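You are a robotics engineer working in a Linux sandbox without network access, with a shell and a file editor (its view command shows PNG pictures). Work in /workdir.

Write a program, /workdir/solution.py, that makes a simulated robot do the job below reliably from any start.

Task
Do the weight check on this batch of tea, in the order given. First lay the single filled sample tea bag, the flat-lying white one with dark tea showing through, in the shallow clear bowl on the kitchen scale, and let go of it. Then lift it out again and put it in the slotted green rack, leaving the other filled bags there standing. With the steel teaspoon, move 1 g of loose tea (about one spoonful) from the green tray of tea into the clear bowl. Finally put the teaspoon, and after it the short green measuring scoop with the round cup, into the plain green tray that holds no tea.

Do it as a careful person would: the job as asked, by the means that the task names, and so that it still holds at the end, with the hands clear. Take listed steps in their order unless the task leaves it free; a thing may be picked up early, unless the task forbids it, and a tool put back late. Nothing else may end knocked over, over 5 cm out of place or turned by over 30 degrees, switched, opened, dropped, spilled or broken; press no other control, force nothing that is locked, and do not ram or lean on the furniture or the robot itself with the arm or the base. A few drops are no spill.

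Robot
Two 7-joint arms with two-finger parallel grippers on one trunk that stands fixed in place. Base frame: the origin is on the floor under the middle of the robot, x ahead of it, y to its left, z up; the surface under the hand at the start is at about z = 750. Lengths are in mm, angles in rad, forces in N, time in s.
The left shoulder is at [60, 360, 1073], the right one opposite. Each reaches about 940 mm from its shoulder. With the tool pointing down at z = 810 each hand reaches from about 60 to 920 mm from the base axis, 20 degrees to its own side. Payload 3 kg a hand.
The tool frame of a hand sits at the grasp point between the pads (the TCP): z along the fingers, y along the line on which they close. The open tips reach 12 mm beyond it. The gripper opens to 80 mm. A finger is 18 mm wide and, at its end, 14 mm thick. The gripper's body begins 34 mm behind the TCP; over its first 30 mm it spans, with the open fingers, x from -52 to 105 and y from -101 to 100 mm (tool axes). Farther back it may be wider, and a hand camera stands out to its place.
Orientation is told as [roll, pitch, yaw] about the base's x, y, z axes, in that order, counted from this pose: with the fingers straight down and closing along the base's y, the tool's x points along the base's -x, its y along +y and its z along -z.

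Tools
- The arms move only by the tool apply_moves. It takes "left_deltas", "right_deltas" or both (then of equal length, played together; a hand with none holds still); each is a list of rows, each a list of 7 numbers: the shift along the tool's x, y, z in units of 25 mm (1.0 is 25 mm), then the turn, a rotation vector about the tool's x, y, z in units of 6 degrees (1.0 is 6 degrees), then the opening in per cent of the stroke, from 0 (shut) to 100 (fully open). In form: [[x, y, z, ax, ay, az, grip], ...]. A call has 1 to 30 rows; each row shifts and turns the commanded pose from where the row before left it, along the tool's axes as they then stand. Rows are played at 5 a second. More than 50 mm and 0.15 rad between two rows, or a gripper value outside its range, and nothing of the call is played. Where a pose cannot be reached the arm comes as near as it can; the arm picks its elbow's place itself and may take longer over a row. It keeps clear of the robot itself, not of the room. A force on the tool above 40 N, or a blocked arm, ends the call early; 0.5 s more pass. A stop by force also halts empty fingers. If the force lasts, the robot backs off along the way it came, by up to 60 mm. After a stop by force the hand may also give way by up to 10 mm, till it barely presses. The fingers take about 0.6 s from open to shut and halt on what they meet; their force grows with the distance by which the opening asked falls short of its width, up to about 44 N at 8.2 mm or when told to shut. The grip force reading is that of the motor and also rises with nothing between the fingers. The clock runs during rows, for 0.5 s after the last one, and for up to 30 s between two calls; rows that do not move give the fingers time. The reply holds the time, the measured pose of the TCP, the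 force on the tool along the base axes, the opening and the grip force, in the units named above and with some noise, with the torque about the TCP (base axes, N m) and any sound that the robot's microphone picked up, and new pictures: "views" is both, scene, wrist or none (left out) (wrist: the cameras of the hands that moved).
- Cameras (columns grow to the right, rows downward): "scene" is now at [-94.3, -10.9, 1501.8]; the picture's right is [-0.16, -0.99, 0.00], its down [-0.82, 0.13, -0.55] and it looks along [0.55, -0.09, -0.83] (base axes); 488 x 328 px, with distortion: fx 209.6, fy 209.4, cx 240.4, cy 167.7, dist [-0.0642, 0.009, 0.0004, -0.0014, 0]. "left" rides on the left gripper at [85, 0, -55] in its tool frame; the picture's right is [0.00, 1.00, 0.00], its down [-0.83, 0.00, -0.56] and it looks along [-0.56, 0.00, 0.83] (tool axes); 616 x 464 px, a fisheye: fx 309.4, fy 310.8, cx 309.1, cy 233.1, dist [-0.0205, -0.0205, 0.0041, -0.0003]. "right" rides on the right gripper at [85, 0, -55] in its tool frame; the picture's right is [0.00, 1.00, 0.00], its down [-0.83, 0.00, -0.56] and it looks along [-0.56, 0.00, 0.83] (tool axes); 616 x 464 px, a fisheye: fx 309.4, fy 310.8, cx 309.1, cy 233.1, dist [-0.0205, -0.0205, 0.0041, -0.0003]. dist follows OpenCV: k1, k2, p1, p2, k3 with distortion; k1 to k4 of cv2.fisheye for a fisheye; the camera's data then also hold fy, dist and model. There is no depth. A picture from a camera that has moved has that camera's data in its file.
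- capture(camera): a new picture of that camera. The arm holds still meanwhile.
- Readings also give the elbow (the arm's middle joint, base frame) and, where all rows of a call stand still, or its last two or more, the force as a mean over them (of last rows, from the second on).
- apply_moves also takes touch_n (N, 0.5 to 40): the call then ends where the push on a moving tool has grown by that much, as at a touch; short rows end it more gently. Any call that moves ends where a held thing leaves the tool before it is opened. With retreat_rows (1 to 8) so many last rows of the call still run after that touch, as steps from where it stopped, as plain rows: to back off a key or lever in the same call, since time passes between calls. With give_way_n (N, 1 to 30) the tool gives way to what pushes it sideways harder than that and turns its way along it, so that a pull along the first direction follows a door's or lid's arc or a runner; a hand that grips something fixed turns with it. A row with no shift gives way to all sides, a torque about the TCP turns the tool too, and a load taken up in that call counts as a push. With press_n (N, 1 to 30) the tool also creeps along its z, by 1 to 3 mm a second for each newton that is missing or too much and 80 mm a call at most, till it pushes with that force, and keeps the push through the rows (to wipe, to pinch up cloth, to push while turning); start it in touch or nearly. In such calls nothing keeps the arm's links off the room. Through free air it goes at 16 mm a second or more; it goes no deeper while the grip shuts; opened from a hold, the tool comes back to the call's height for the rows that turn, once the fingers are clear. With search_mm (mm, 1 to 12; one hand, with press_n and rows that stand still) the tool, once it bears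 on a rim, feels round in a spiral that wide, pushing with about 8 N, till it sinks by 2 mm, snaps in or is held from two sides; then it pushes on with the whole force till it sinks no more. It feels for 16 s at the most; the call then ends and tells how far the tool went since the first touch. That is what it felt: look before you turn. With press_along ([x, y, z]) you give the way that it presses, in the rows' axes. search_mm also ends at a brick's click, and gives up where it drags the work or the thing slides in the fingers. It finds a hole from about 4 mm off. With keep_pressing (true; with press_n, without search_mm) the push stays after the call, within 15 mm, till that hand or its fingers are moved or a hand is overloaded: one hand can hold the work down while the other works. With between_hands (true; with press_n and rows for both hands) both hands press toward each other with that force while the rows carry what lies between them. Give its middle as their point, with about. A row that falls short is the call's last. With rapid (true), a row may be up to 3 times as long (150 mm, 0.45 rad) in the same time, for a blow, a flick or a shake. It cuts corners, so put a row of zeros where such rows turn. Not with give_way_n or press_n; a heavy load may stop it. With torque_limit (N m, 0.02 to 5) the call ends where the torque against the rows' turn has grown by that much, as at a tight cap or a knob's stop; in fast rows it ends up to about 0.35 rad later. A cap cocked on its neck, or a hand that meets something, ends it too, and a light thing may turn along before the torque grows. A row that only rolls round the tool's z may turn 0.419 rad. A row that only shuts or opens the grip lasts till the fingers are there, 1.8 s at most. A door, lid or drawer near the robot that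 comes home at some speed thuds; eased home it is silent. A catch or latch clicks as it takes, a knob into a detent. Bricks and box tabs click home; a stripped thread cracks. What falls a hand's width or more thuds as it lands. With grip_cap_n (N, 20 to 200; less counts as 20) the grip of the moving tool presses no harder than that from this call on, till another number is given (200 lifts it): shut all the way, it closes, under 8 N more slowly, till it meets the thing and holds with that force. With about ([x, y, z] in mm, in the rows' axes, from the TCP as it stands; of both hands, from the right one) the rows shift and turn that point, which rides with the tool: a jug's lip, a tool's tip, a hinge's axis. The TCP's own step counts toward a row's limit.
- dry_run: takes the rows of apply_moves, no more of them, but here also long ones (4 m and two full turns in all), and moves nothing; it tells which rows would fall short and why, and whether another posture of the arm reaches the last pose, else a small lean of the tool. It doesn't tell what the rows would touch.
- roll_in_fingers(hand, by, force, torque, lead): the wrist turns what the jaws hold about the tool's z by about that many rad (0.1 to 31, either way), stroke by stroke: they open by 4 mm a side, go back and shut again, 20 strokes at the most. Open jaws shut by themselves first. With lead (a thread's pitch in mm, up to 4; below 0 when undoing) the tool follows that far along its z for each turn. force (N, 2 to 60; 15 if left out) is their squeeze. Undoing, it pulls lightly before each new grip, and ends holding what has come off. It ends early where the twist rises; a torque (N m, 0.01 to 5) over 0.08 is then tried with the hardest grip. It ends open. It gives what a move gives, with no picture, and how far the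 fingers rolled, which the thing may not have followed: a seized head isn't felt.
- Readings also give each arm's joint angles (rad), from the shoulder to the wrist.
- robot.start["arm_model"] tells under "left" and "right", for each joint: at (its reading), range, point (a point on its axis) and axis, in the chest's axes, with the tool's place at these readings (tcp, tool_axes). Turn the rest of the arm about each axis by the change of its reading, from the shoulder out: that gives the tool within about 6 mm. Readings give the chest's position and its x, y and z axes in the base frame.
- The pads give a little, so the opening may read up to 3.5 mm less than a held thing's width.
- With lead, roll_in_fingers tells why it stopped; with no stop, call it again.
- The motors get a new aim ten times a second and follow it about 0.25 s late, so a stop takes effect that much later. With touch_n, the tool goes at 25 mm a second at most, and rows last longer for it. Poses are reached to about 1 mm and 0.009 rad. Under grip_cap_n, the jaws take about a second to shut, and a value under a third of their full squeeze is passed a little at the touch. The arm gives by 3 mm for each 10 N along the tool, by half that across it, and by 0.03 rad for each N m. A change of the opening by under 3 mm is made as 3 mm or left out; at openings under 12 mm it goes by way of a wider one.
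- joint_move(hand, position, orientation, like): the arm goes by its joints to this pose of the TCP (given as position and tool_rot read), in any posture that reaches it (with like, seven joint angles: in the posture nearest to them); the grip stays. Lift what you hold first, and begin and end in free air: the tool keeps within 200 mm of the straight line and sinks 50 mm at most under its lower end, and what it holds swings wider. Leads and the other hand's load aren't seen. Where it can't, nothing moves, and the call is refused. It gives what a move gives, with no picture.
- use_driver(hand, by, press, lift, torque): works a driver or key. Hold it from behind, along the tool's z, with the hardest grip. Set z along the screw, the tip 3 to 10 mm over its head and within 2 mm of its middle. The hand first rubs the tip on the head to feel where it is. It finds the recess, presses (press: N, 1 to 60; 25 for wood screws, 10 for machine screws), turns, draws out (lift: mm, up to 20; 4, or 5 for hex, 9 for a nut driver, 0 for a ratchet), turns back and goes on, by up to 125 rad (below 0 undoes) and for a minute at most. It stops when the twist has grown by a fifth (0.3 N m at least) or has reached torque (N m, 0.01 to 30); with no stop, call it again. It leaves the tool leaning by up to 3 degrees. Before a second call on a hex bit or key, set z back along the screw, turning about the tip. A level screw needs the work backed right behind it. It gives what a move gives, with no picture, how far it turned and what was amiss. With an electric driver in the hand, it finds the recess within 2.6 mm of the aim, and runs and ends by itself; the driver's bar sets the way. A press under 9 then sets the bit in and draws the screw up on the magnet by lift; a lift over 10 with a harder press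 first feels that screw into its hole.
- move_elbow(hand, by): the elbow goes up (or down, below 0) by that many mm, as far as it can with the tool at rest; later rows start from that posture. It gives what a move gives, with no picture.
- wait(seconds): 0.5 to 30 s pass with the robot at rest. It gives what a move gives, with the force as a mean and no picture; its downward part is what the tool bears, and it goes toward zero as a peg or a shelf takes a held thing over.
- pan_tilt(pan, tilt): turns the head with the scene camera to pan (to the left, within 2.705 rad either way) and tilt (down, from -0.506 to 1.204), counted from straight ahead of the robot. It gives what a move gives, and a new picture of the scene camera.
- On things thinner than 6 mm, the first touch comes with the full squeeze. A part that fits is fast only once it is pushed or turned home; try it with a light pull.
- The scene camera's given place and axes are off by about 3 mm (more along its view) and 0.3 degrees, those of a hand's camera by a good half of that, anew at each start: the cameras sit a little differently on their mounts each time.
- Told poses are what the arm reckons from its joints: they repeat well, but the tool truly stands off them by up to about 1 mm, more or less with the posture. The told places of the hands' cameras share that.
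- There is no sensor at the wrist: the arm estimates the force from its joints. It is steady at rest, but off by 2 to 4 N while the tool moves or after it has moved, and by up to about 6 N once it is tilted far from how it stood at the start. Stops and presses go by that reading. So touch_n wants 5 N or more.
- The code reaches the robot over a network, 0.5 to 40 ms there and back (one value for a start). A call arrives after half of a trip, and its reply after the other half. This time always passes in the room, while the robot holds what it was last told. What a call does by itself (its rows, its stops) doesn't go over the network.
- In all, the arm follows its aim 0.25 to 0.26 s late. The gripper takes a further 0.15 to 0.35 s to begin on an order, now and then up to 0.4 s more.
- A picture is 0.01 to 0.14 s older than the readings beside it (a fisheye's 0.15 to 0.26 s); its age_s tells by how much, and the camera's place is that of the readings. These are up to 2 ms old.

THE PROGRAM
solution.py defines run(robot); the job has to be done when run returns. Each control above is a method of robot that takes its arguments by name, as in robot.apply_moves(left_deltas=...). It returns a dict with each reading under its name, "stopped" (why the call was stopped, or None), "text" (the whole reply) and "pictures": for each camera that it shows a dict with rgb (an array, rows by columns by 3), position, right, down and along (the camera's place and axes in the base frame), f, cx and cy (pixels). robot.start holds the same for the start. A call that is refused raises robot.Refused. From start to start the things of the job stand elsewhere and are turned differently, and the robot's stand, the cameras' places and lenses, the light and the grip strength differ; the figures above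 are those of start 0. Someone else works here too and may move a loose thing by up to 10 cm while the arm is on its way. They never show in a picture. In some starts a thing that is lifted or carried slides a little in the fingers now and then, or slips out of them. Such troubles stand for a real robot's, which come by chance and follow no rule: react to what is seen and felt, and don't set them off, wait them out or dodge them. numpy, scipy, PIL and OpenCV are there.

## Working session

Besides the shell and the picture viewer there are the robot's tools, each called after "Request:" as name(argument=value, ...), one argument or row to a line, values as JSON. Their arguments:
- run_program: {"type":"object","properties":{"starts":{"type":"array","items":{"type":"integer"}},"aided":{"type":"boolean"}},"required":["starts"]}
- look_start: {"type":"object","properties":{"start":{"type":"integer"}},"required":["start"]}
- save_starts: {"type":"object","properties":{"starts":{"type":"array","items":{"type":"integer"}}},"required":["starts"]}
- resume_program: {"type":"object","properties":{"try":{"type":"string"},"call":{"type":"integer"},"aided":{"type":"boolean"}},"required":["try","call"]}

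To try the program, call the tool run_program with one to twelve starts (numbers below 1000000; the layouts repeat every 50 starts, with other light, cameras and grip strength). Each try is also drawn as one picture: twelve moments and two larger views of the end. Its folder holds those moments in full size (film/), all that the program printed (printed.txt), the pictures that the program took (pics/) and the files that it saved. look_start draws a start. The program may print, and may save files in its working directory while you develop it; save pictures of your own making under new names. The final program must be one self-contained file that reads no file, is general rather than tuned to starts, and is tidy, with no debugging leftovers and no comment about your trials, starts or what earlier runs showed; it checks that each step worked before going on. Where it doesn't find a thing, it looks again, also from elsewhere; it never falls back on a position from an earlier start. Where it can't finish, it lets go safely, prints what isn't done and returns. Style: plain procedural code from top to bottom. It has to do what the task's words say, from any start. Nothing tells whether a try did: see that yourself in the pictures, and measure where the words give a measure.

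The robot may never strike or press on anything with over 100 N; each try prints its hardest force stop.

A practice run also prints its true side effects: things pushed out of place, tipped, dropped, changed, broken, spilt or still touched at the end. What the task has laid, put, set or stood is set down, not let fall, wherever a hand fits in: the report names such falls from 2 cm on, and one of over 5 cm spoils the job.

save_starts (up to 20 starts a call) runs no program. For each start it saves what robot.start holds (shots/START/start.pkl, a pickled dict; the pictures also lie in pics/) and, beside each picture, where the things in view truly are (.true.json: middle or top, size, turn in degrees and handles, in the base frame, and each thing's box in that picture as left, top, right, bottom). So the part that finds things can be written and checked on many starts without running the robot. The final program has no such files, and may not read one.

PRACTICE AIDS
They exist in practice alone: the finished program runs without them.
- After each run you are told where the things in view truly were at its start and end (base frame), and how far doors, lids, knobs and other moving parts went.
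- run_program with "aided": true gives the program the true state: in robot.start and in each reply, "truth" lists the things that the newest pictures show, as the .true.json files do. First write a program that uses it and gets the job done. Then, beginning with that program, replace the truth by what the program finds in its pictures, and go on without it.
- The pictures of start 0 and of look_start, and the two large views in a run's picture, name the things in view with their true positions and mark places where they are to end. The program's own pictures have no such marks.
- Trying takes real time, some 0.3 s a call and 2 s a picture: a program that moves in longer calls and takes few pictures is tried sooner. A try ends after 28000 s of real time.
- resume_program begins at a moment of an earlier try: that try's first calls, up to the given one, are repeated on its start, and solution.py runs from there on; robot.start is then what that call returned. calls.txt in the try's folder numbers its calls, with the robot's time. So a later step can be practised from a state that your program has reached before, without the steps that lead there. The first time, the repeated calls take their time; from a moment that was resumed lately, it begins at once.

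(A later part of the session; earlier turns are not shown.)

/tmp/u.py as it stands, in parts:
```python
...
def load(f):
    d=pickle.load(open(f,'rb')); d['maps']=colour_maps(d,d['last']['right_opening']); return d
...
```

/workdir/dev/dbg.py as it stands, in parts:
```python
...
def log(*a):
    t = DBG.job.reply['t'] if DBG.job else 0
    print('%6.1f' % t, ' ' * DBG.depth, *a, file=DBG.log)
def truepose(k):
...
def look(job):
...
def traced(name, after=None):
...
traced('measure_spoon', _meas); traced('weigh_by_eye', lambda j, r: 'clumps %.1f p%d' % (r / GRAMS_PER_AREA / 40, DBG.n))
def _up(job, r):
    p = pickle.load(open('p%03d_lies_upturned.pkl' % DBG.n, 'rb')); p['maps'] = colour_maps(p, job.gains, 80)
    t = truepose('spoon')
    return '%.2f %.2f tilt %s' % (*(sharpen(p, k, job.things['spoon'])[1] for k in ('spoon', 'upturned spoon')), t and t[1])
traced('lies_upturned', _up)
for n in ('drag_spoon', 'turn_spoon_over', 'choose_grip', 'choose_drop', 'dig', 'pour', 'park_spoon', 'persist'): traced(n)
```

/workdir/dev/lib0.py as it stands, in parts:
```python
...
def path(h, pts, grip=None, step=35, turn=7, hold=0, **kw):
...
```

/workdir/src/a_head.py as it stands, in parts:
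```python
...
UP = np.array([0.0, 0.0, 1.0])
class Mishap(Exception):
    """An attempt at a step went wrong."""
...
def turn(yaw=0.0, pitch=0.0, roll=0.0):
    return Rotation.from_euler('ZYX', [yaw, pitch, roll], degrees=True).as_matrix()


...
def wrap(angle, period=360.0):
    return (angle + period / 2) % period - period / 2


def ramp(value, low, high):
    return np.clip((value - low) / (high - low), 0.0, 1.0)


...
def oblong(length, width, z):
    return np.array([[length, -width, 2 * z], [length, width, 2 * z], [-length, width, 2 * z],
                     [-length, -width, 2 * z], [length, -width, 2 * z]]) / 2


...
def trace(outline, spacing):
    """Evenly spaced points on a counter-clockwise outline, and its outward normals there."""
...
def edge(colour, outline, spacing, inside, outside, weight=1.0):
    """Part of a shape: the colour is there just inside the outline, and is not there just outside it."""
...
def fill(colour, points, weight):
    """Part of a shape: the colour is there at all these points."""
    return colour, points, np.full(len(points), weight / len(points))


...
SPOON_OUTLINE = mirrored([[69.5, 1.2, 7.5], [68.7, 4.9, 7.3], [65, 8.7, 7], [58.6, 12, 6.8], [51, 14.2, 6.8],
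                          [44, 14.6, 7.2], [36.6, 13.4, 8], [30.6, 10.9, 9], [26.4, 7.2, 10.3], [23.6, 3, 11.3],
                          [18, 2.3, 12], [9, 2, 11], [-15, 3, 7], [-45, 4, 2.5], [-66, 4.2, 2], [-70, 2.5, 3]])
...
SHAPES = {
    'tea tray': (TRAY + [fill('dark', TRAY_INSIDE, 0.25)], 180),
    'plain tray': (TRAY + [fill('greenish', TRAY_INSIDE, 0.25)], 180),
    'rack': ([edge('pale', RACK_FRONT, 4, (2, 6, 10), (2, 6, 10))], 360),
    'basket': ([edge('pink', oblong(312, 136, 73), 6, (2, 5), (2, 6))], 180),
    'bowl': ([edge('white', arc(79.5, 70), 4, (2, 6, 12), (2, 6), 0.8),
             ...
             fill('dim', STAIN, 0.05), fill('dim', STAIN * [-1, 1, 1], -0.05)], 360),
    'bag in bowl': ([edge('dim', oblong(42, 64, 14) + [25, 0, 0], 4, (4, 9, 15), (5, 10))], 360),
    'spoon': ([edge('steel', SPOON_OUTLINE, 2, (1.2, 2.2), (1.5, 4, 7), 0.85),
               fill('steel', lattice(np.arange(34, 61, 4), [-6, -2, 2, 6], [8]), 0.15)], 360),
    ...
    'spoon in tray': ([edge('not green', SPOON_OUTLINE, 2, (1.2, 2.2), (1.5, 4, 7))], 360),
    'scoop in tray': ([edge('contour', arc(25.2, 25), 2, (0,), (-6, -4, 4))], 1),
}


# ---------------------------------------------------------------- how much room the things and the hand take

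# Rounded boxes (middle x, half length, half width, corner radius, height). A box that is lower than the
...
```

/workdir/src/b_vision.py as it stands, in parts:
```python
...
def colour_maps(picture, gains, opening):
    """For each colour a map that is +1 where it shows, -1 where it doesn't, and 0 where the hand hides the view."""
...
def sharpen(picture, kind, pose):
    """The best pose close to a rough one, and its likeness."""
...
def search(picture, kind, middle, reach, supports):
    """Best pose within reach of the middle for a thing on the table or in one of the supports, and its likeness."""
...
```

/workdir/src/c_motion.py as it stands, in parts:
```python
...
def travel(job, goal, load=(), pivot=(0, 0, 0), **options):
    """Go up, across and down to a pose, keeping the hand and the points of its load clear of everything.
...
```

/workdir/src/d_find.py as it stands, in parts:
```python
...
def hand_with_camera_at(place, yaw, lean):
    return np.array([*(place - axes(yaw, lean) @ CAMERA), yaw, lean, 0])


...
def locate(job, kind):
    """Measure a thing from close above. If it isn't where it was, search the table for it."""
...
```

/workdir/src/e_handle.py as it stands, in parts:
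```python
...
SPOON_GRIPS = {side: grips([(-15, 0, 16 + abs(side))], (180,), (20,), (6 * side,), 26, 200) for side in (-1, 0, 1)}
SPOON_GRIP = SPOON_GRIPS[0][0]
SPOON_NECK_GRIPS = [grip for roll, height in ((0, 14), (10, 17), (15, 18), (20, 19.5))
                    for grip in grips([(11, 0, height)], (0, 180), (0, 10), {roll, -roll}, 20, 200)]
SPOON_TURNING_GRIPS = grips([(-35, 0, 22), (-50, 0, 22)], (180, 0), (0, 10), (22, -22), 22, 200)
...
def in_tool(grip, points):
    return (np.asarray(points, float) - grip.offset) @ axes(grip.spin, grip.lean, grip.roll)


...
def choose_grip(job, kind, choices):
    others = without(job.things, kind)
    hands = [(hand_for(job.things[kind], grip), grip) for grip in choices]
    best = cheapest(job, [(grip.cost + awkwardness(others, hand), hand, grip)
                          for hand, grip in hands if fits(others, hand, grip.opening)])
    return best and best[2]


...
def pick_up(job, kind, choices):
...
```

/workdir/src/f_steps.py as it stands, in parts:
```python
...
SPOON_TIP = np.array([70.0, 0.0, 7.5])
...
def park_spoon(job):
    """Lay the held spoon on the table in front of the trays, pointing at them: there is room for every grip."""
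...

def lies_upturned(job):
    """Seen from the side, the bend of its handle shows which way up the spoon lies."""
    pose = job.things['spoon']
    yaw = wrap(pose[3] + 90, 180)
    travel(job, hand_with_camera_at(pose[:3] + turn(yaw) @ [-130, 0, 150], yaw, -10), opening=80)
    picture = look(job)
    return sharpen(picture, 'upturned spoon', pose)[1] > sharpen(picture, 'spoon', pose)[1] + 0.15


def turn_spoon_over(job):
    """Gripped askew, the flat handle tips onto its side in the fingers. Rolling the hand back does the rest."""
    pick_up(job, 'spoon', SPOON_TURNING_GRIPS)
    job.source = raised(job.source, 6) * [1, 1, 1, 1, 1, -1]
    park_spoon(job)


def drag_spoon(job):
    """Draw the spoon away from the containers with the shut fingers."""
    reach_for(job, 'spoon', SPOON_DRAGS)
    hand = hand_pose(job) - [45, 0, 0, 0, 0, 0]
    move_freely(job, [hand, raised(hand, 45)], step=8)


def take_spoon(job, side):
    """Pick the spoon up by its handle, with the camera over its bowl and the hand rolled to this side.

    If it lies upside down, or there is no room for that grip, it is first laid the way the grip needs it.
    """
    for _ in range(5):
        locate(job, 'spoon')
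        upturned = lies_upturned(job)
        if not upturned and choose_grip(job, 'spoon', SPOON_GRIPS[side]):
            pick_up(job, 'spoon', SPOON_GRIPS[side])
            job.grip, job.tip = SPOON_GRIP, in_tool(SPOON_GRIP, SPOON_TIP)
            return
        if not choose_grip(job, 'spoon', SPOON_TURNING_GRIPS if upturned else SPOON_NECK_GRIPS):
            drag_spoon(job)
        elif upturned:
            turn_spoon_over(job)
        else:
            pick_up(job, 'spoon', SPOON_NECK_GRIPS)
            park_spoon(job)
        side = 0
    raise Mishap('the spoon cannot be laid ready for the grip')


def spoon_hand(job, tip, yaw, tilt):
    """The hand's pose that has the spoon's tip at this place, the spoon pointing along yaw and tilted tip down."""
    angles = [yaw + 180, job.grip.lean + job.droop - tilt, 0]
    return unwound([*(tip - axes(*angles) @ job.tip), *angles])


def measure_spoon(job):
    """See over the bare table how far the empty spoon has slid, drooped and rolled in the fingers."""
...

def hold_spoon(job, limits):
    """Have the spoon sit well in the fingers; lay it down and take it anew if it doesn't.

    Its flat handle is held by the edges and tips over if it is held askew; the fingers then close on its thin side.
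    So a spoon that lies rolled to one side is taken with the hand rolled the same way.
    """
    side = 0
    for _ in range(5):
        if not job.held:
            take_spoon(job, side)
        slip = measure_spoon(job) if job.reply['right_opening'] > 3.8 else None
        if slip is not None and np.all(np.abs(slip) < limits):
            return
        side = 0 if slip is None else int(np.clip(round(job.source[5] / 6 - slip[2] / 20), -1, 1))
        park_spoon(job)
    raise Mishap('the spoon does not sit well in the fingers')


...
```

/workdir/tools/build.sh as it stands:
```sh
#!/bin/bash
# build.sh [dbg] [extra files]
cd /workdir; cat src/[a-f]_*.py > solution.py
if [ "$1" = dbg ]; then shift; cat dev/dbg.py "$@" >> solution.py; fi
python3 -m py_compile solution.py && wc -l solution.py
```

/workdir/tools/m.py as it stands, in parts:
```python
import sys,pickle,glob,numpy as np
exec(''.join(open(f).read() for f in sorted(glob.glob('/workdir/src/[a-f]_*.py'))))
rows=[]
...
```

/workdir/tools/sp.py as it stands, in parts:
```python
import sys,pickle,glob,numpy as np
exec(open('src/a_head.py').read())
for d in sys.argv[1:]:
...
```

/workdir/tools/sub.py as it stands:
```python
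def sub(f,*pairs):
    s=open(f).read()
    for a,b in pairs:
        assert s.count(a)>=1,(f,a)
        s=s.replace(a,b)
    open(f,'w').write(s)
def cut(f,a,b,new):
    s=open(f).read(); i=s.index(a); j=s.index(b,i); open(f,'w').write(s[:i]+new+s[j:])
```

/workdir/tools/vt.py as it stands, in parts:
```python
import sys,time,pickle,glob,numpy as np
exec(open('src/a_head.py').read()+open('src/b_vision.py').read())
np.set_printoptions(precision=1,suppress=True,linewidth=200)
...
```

View /workdir/view/a.png

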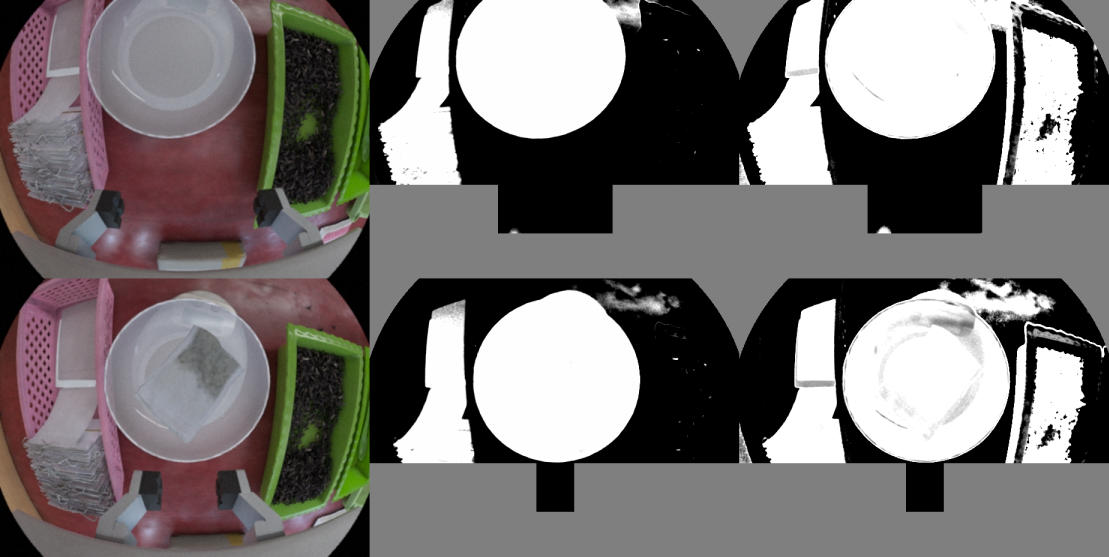

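```bash
cd /workdir && python3 - <<'EOF'
import sys; sys.path.insert(0,'tools')
from sub import *
sub('src/a_head.py',("""[edge('dim', oblong(42, 64, 14) + [25, 0, 0], 4, (4, 9, 15), (5, 10))], 360),
""","""[edge('dim', oblong(42, 64, 14) + [25, 0, 0], 4, (4, 9, 15), (5, 10)),
                     fill('coloured', trace(oblong(58, 80, 14) + [25, 0, 0], 4)[0], -3)], 360),
"""))
sub('src/b_vision.py',("""        'dim':""","""        'coloured': 0.5 + 0.5 * ramp(np.abs(red), 0.15, 0.3),
        'dim':"""))
EOF
time python3 tools/ev.py bag 'runs/038_start1*/p00[1-9]*.pkl' 'runs/038_start1*/p01[0-9]*.pkl' 'runs/038_start109/p0[234]*.pkl' | cut -c1-150
```

```text
140 true; lowest:
   runs/038_start110/p003_survey.pkl -0.17 [  -9.2   -1.9 -179.8] [ 490.  117.  757. -180.]
   runs/038_start114/p003_survey.pkl -0.15 [ -4.7   1.  179.3] [ 490.  117.  757. -180.]
   runs/038_start115/p003_survey.pkl 0.13 [ 0.3 -1.5 -0.9] [ 540.   17.  757. -180.]
   runs/038_start101/p017_approach.pkl 0.14 [  -6.7    0.  -146.1] [ 748. -254.  797.  -90.]
   runs/038_start108/p003_survey.pkl 0.14 [-3.8 -0.  -1.4] [ 540.   67.  757. -180.]
   runs/038_start109/p027_survey.pkl 0.15 [ 1.4 -0.8 -0.7] [ 540.   67.  757. -180.]
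   runs/038_start109/p015_survey.pkl 0.16 [ 1.8 -1.  -0.6] [ 540.   67.  757. -180.]
   runs/038_start109/p003_survey.pkl 0.17 [ 1.5  1.2 -1.1] [ 540.   67.  757. -180.]
   runs/038_start106/p003_survey.pkl 0.18 [ 0.2 -1.7 -0.6] [ 540.   67.  757. -180.]
   runs/038_start107/p019_shed_bag.pkl 0.23 [  -2.9    1.1 -175.4] [548. 216. 781. -90.]
   runs/038_start112/p019_shed_bag.pkl 0.23 [  -1.6    0.  -175.4] [641. 205. 782. -90.]
   runs/038_start113/p019_shed_bag.pkl 0.24 [  -2.     0.1 -174. ] [642. 203. 782. -90.]
largest errors
   runs/038_start108/p015_locate.pkl 0.44 [  -2.5    2.7 -179.5] [ 682. -320.  794.  -90.]
   runs/038_start108/p019_shed_bag.pkl 0.39 [  -1.5    2.6 -178.1] [ 684. -316.  793.  -90.]
   runs/038_start110/p017_approach.pkl 0.53 [ -10.4   -3.5 -154.2] [ 629. -268.  794.  -90.]
   runs/038_start108/p016_locate.pkl 0.43 [  -1.7    2.4 -178.1] [ 682. -320.  794.  -90.]
   runs/038_start108/p017_approach.pkl 0.26 [  -4.    -0.5 -174.8] [ 682. -320.  794.  -90.]
118 false; highest:
   runs/038_start106/p011_put_in.pkl 0.67 [ 709.7 -293.7  785.   -67.1] [ 676. -312.  869.  -90.]
   runs/038_start116/p011_put_in.pkl 0.66 [ 663.6 -288.6  785.   -89.7] [ 628. -310.  865.  -90.]
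   runs/038_start114/p011_put_in.pkl 0.62 [ 664.1 -238.3  785.   -89.2] [ 627. -258.  869.  -90.]
   runs/038_start115/p011_put_in.pkl 0.52 [ 689.  -376.6  785.   -25.9] [ 682. -356.  868.  -90.]
   runs/038_start107/p011_put_in.pkl 0.50 [ 645.1 -329.3  785.     3. ] [ 630. -305.  868.  -90.]
   runs/038_start109/p032_put_in.pkl 0.42 [ 699.1 -285.6  785.   -32.4] [ 679. -308.  868.  -90.]
   runs/038_start112/p011_put_in.pkl 0.42 [ 746.9 -295.1  785.   -26.8] [ 723. -317.  869.  -90.]
   runs/038_start111/p011_put_in.pkl 0.42 [ 672.7 -300.8  785.  -108.2] [ 629. -307.  866.  -90.]
real	4m16.956s
user	8m23.973s
sys	0m5.730s
```

```bash
cd /workdir && python3 tools/ev.py bag 'runs/038_start109/p0[012]*[ey].pkl' 'runs/038_start1*/p008*.pkl' 'runs/038_start1*/p002*.pkl' | sed -n '/false/,$p' | cut -c1-150; grep -h -A4 "lies_upturned" runs/03[158]*/log.txt | grep -E "lies_upturned|pick_up spoon|measure_spoon" | sed -E 's/ elbow.*//; s/ +/ /g' | grep -A2 -E "tilt ([5-9]|1[0-9])$" | cut -c1-110 | head -60
```

```text
42 false; highest:
   runs/038_start115/p002_survey.pkl -0.10 [ 613.9 -515.6  750.  -182.1] [ 540.   17.  757. -180.]
   runs/038_start109/p013_survey.pkl -0.12 [ 728.4 -307.6  785.    93.3] [ 540.   67.  757. -180.]
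   runs/038_start116/p002_survey.pkl -0.19 [ 791.2 -535.4  750.    -1.5] [ 490.   67.  757. -180.]
   runs/038_start109/p001_survey.pkl -0.21 [ 602.5 -464.2  750.    88.1] [ 540.   67.  757. -180.]
   runs/038_start112/p002_survey.pkl -0.21 [ 921.2 -462.   750.  -182.5] [ 590.   67.  757. -180.]
   runs/038_start109/p009_locate.pkl -0.22 [ 666.9 -308.9  785.  -177.2] [ 540.   67.  757. -180.]
   runs/038_start109/p002_survey.pkl -0.22 [ 603.4 -464.2  750.    91.8] [ 540.   67.  757. -180.]
   runs/038_start109/p002_survey.pkl -0.22 [ 603.4 -464.2  750.    91.8] [ 540.   67.  757. -180.]
 191.7 lies_upturned -> False 0.80 0.34 tilt 5
 154.3 lies_upturned -> False 0.80 0.35 tilt 0
 156.8 lies_upturned -> False 0.72 0.52 tilt 0
 185.5 lies_upturned -> False 0.80 0.45 tilt 5
 153.0 lies_upturned -> False 0.86 0.36 tilt 0
 187.4 lies_upturned -> False 0.69 0.36 tilt 0
--
 195.3 lies_upturned -> False 0.63 0.21 tilt 18
 239.3 lies_upturned -> False 0.63 0.21 tilt 18
 199.4 lies_upturned -> False 0.78 0.28 tilt 0
 232.2 lies_upturned -> False 0.60 0.23 tilt 18
 270.7 lies_upturned -> False 0.64 0.47 tilt 13
 311.8 lies_upturned -> False 0.62 0.17 tilt 13
 269.7 lies_upturned -> False 0.74 0.32 tilt 0
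 210.8 lies_upturned -> False 0.78 0.37 tilt 0
--
 199.1 lies_upturned -> False 0.68 0.18 tilt 13
 230.6 lies_upturned -> False 0.66 0.15 tilt 13
 263.0 lies_upturned -> False 0.75 0.37 tilt 18
 296.6 lies_upturned -> False 0.64 0.34 tilt 13
 334.5 lies_upturned -> False 0.71 0.25 tilt 13
 378.5 lies_upturned -> False 0.76 0.36 tilt 18
 411.4 lies_upturned -> False 0.83 0.48 tilt 5
 160.2 lies_upturned -> False 0.78 0.35 tilt 0
 161.5 lies_upturned -> False 0.80 0.36 tilt 0
--
 218.7 lies_upturned -> False 0.76 0.38 tilt 13
 264.0 lies_upturned -> False 0.64 0.18 tilt 13
 180.2 lies_upturned -> False 0.66 0.19 tilt 0
```

```bash
cd /workdir && cat > /tmp/r.py <<'EOF'
import sys,pickle,glob,re,numpy as np
exec(''.join(open(f).read() for f in sorted(glob.glob('/workdir/src/[a-f]_*.py'))))
ROLLS=(-18,-12,-6,0,6,12,18)
def rolled(points,roll): return (points-7*UP)@turn(0,0,roll).T+7*UP
for r in ROLLS:
    SHAPES[r]=([edge('steel',rolled(SPOON_OUTLINE,r),2,(0.6,1.5),(0.6,1.5,3))],360)
for d in sorted(glob.glob('/workdir/runs/03[1-8]*')):
    L=[l for l in open(d+'/log.txt')]
    idx=[i for i,l in enumerate(L) if 'lies_upturned' in l]
    for f,i in zip(sorted(glob.glob(d+'/p*lies_upturned.pkl')),idx):
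        p=pickle.load(open(f,'rb')); p['maps']=colour_maps(p,p.get('gains',np.ones(3)),80)
        tilt=L[i].split()[-1]; nxt=''
        for l in L[i+1:]:
            if 'lies_upturned' in l: break
            m=re.search(r'pick_up spoon.*hand \[(.*?)\] open (\S+)',l)
            if m: nxt+='roll %s open %s '%(m[1].split()[-1],m[2])
            m=re.search(r'measure_spoon -> \[(.*?)\]',l)
            if m: nxt+='meas '+m[1].split()[-1]; break
        s=[sharpen(p,r,p['things']['spoon'])[1] for r in ROLLS]
        print(f[14:-18],'tilt %3s'%tilt,'best %3d'%ROLLS[np.argmax(s)],' '.join('%.2f'%v for v in s),nxt)
EOF
python3 /tmp/r.py
```

```text
033_start4/p002 tilt 176 best  18 0.32 0.33 0.32 0.32 0.35 0.34 0.36 
033_start4/p010 tilt 176 best   0 0.13 0.15 0.18 0.29 0.27 0.26 0.26 
033_start4/p016 tilt 176 best  12 0.32 0.33 0.34 0.34 0.35 0.36 0.33 
033_start4/p021 tilt 176 best  18 0.10 0.11 0.13 0.25 0.16 0.26 0.26 
033_start4/p024 tilt 176 best   6 0.10 0.12 0.13 0.22 0.29 0.27 0.27 
033_start4/p027 tilt 176 best   0 0.10 0.12 0.13 0.30 0.27 0.25 0.25 
033_start4/p030 tilt 176 best   6 0.10 0.12 0.24 0.25 0.27 0.26 0.26 
033_start4/p035 tilt 176 best  18 0.11 0.12 0.23 0.20 0.15 0.14 0.45 
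033_start4/p038 tilt 176 best   0 0.19 0.20 0.18 0.28 0.26 0.24 0.24 
033_start4/p043 tilt 176 best   0 0.19 0.23 0.25 0.27 0.27 0.24 0.19 
033_start4/p048 tilt 176 best  18 0.11 0.12 0.24 0.29 0.14 0.44 0.45 
033_start4/p053 tilt 176 best  18 0.11 0.12 0.23 0.23 0.14 0.14 0.45 
034_start4/p002 tilt 176 best   0 0.18 0.19 0.17 0.27 0.25 0.24 0.24 roll -21.9 open 1.2 
034_start4/p005 tilt  18 best  12 0.41 0.44 0.48 0.52 0.55 0.62 0.62 roll 0.2 open 5.9 meas 15.8
034_start4/p009 tilt  18 best  12 0.42 0.45 0.48 0.50 0.51 0.54 0.53 roll -6.1 open 5.6 meas 12.2
034_start4/p020 tilt   5 best   0 0.59 0.63 0.65 0.68 0.62 0.49 0.40 
034_start4/p023 tilt  13 best -18 0.59 0.55 0.48 0.44 0.42 0.38 0.25 roll -15.4 open 4.0 
034_start4/p026 tilt   5 best   0 0.49 0.50 0.51 0.56 0.50 0.38 0.32 roll -0.1 open 5.9 meas 4.6
035_start100/p023 tilt   0 best   0 0.43 0.53 0.63 0.67 0.64 0.63 0.60 roll 0. open 6.2 meas -2.9
035_start100/p036 tilt   0 best   0 0.54 0.55 0.59 0.60 0.49 0.38 0.33 roll 0. open 5.9 meas 0.7
035_start102/p023 tilt   0 best  -6 0.61 0.63 0.69 0.68 0.56 0.48 0.38 roll -0.2 open 6.1 meas -1.5
035_start102/p051 tilt   0 best  -6 0.47 0.46 0.50 0.48 0.38 0.30 0.25 roll 0.3 open 5.8 meas -2.2
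035_start103/p023 tilt   0 best  -6 0.51 0.56 0.60 0.53 0.46 0.41 0.36 roll 0.2 open 6.0 meas -0.5
035_start104/p023 tilt   0 best  -6 0.49 0.49 0.54 0.53 0.43 0.35 0.31 roll -0.4 open 5.9 meas -2.1
035_start105/p023 tilt   0 best   0 0.56 0.60 0.66 0.70 0.59 0.48 0.40 roll 0.2 open 4.8 
035_start105/p026 tilt   5 best   0 0.56 0.58 0.59 0.64 0.61 0.47 0.38 roll 0. open 6.0 meas 2.6
035_start106/p023 tilt   0 best  -6 0.58 0.59 0.64 0.59 0.49 0.42 0.37 roll 0. open 5.7 
035_start58/p023 tilt   0 best  -6 0.54 0.56 0.58 0.51 0.42 0.35 0.32 roll -14.9 open 1.8 
035_start58/p026 tilt   5 best   0 0.53 0.55 0.58 0.65 0.59 0.46 0.42 roll -0.3 open 5.9 meas 7.
035_start68/p023 tilt   0 best   0 0.46 0.54 0.66 0.72 0.68 0.66 0.62 roll -0.1 open 4.2 
035_start68/p026 tilt   0 best  -6 0.52 0.54 0.60 0.55 0.42 0.35 0.31 roll 0.1 open 5.8 meas 1.9
035_start68/p041 tilt   0 best  -6 0.50 0.51 0.57 0.54 0.42 0.34 0.28 roll -0.1 open 5.9 meas -1.3
035_start69/p023 tilt   0 best  -6 0.40 0.41 0.46 0.44 0.33 0.27 0.23 roll -0.1 open 5.9 meas 3.2
035_start69/p038 tilt   0 best  -6 0.42 0.42 0.47 0.44 0.33 0.29 0.27 roll 0. open 5.9 meas -1.
035_start9/p023 tilt   0 best   0 0.43 0.52 0.64 0.68 0.66 0.65 0.62 roll -0.1 open 6.2 meas -0.8
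035_start9/p046 tilt   0 best   0 0.53 0.55 0.62 0.64 0.52 0.41 0.35 roll -0.1 open 6.2 meas -2.8
038_start101/p025 tilt   0 best   0 0.42 0.49 0.63 0.70 0.65 0.60 0.55 roll -0.3 open 6.3 meas 0.2
038_start106/p025 tilt   0 best  -6 0.54 0.57 0.60 0.54 0.45 0.40 0.35 roll -0.1 open 5.7 meas -2.5
038_start106/p040 tilt   0 best  -6 0.44 0.45 0.50 0.46 0.35 0.30 0.25 roll -0.2 open 6.0 meas 1.6
038_start107/p025 tilt   0 best  -6 0.63 0.66 0.72 0.67 0.54 0.46 0.37 roll -14.7 open 4.2 
038_start107/p028 tilt  18 best  12 0.42 0.45 0.49 0.51 0.53 0.57 0.57 roll 0.2 open 5.8 meas 17.8
038_start107/p032 tilt  18 best  18 0.44 0.47 0.50 0.52 0.53 0.56 0.56 roll -6.2 open 5.5 meas 8.3
038_start108/p029 tilt   0 best  -6 0.58 0.61 0.65 0.58 0.48 0.40 0.35 roll -14.8 open 4.2 
038_start108/p032 tilt  18 best  12 0.43 0.45 0.48 0.49 0.49 0.54 0.52 roll -0.1 open 2.0 
038_start108/p035 tilt  13 best -18 0.68 0.62 0.50 0.42 0.40 0.34 0.32 roll -0.4 open 5.5 meas -16.1
038_start108/p039 tilt  13 best -12 0.55 0.59 0.57 0.56 0.53 0.42 0.44 roll 6.1 open 5.3 meas -1.2
038_start109/p050 tilt   0 best   0 0.32 0.38 0.48 0.51 0.49 0.49 0.50 roll -0.2 open 6.5 meas 0.2
038_start110/p029 tilt   0 best   0 0.35 0.44 0.53 0.60 0.57 0.57 0.56 roll -0.3 open 6.3 meas -0.8
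038_start111/p025 tilt   0 best   0 0.43 0.51 0.62 0.70 0.64 0.60 0.56 roll 0. open 5.9 meas -1.8
038_start112/p025 tilt   0 best   0 0.34 0.39 0.50 0.55 0.51 0.50 0.50 roll -10.2 open 4.4 
038_start112/p028 tilt  13 best -12 0.60 0.65 0.62 0.60 0.56 0.50 0.45 roll -0.4 open 2.2 
038_start112/p031 tilt  13 best -12 0.61 0.65 0.60 0.56 0.50 0.44 0.39 roll -0.2 open 2.2 
038_start112/p034 tilt  18 best  18 0.32 0.36 0.43 0.50 0.57 0.65 0.68 roll 0. open 2.0 
038_start112/p037 tilt  13 best -18 0.65 0.58 0.48 0.41 0.39 0.33 0.33 roll -0.2 open 1.7 
038_start112/p040 tilt  13 best -12 0.61 0.66 0.63 0.60 0.55 0.48 0.43 roll -0.4 open 2.2 
038_start112/p046 tilt  18 best  18 0.32 0.41 0.45 0.52 0.58 0.67 0.69 roll 0.6 open 1.6 
038_start112/p049 tilt   5 best   0 0.57 0.60 0.62 0.67 0.60 0.47 0.42 roll -0.1 open 5.9 meas 4.3
038_start113/p025 tilt   0 best   0 0.37 0.43 0.53 0.59 0.57 0.58 0.57 roll 0. open 6.2 meas -1.6
038_start114/p025 tilt   0 best  -6 0.58 0.59 0.64 0.62 0.52 0.42 0.36 roll 0.1 open 4.4 
038_start114/p028 tilt   0 best  -6 0.46 0.47 0.51 0.48 0.38 0.32 0.26 roll -0.3 open 5.8 meas 1.3
038_start115/p025 tilt   0 best  -6 0.62 0.66 0.73 0.71 0.60 0.47 0.40 
038_start115/p031 tilt  13 best -18 0.69 0.66 0.57 0.49 0.43 0.41 0.37 roll -0.2 open 5.9 meas -13.8
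038_start115/p035 tilt  13 best -12 0.54 0.60 0.57 0.57 0.54 0.49 0.38 roll 5.9 open 5.6 meas 10.5
038_start116/p025 tilt   0 best   0 0.37 0.45 0.53 0.55 0.52 0.49 0.45 roll -0.1 open 6.0 meas 0.2
```

```bash
cd /workdir && python3 - <<'EOF'
import sys; sys.path.insert(0,'tools')
from sub import *
sub('src/a_head.py',("""(-6, -4, 4))], 1),
}
""","""(-6, -4, 4))], 1),
}
SPOON_ROLLS = {roll: (SPOON_OUTLINE - 7 * UP) @ turn(0, 0, roll).T + 7 * UP for roll in range(-18, 19, 6)}
SHAPES.update({('spoon', roll): ([edge('steel', outline, 2, (0.6, 1.5), (0.6, 1.5, 3))], 360)
               for roll, outline in SPOON_ROLLS.items()})
"""))
cut('src/f_steps.py','def lies_upturned(','def turn_spoon_over(','''def roll_of_spoon(job):
    """How far the spoon lies rolled, seen from the side: 180 if it is upside down."""
    pose = job.things['spoon']
    yaw = wrap(pose[3] + 90, 180)
    travel(job, hand_with_camera_at(pose[:3] + turn(yaw) @ [-130, 0, 150], yaw, -10), opening=80)
    picture = look(job)
    if sharpen(picture, 'upturned spoon', pose)[1] > sharpen(picture, 'spoon', pose)[1] + 0.15:
        return 180
    return max(SPOON_ROLLS, key=lambda roll: sharpen(picture, ('spoon', roll), pose)[1])


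''')
cut('src/f_steps.py','def take_spoon(','def spoon_hand(','''def take_spoon(job):
    """Pick the spoon up by its handle, with the camera over its bowl.

    The flat handle is held by its edges and tips over if it is held askew, so the hand rolls the way the spoon lies.
    If it lies upside down, or there is no room for that grip, it is first laid the way the grip needs it.
    """
    for _ in range(5):
        locate(job, 'spoon')
        roll = roll_of_spoon(job)
        if roll == 180:
            if choose_grip(job, 'spoon', SPOON_TURNING_GRIPS):
                turn_spoon_over(job)
            else:
                drag_spoon(job)
        elif choose_grip(job, 'spoon', SPOON_GRIPS[-int(roll / 12)]):
            pick_up(job, 'spoon', SPOON_GRIPS[-int(roll / 12)])
            job.grip, job.tip = SPOON_GRIP, in_tool(SPOON_GRIP, SPOON_TIP)
            return
        elif choose_grip(job, 'spoon', SPOON_NECK_GRIPS):
            pick_up(job, 'spoon', SPOON_NECK_GRIPS)
            park_spoon(job)
        else:
            drag_spoon(job)
    raise Mishap('the spoon cannot be laid ready for the grip')


''')
cut('src/f_steps.py','def hold_spoon(','''    raise Mishap('the spoon does not sit''','''def hold_spoon(job, limits):
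    """Have the spoon sit well in the fingers; lay it down and take it anew if it doesn't."""
    for _ in range(5):
        if not job.held:
            take_spoon(job)
        slip = measure_spoon(job) if job.reply['right_opening'] > 3.8 else None
        if slip is not None and np.all(np.abs(slip) < limits):
            return
        park_spoon(job)
''')
cut('dev/dbg.py','def _up(',"for n in ('drag_spoon'","""traced('roll_of_spoon', lambda j, r: 'tilt %s' % (truepose('spoon') or [0, None])[1])
""")
EOF
cat > tools/slips.py <<'EOF'
import glob,re,sys
for d in sorted(glob.glob('runs/'+(sys.argv[1] if len(sys.argv)>1 else '0[1-9]*'))):
    try: L=open(d+'/log.txt').read().splitlines()
    except: continue
    last=None;out=[];n=0
    for i,l in enumerate(L):
        m=re.match(r'\s*(\S+)\s+pick_up (\w+) .. -> None',l)
        if m: last=(float(m[1]),m[2]); n+=1
        if 'held thing left' in l and ' move ' in l:
            t=float(l.split()[0]); nx=L[i+1].split()
            out.append('%s@lift'%nx[2] if nx[1]=='pick_up' else '%s+%.0fs(%s)'%(last[1],t-last[0],nx[1]) if last else '?')
    if out: print(d[5:],n,'picks',*out)
EOF
python3 tools/slips.py
```

```text
012_start0 3 picks spoon@lift
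013_start9 1 picks spoon+541s(pour)
014_start7 9 picks spoon@lift
015_start12 8 picks spoon@lift spoon+1s(measure_spoon) scoop+2s(recover)
015_start5 5 picks spoon@lift spoon@lift spoon+1s(measure_spoon)Traceback (most recent call last):
  File "/workdir/tools/slips.py", line 10, in <module>
    t=float(l.split()[0]); nx=L[i+1].split()
                              ~^^^^^
IndexError: list index out of range
```

```bash
cd /workdir && sed -i "s/nx=L\[i+1\].split()/nx=(L+['0 ? ?'])[i+1].split()/" tools/slips.py && python3 tools/slips.py
```

```text
012_start0 3 picks spoon@lift
013_start9 1 picks spoon+541s(pour)
014_start7 9 picks spoon@lift
015_start12 8 picks spoon@lift spoon+1s(measure_spoon) scoop+2s(recover)
015_start5 5 picks spoon@lift spoon@lift spoon+1s(measure_spoon)
016_start12 0 picks ?
019_start12 7 picks scoop@lift scoop+2s(recover)
023_start12 10 picks spoon@lift spoon@lift spoon@lift spoon@lift
023_start13 7 picks spoon@lift
024_start55 9 picks spoon@lift
026_start58 29 picks bag@lift
026_start68 12 picks spoon+2s(set_down) spoon+307s(survey)
027_start58 2 picks bag+6s(recover)
027_start68 8 picks spoon@lift spoon+1s(measure_spoon)
027_start69 8 picks spoon@lift spoon+7s(recover)
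029_start58 0 picks ?
030_start58 2 picks ?
035_start106 3 picks spoon+2s(measure_spoon)
037_start12 3 picks bag@lift
038_start109 4 picks bag@lift
038_start115 5 picks spoon@lift
```

```bash
cd /workdir && tools/build.sh dbg
```

```text
1207 solution.py
```

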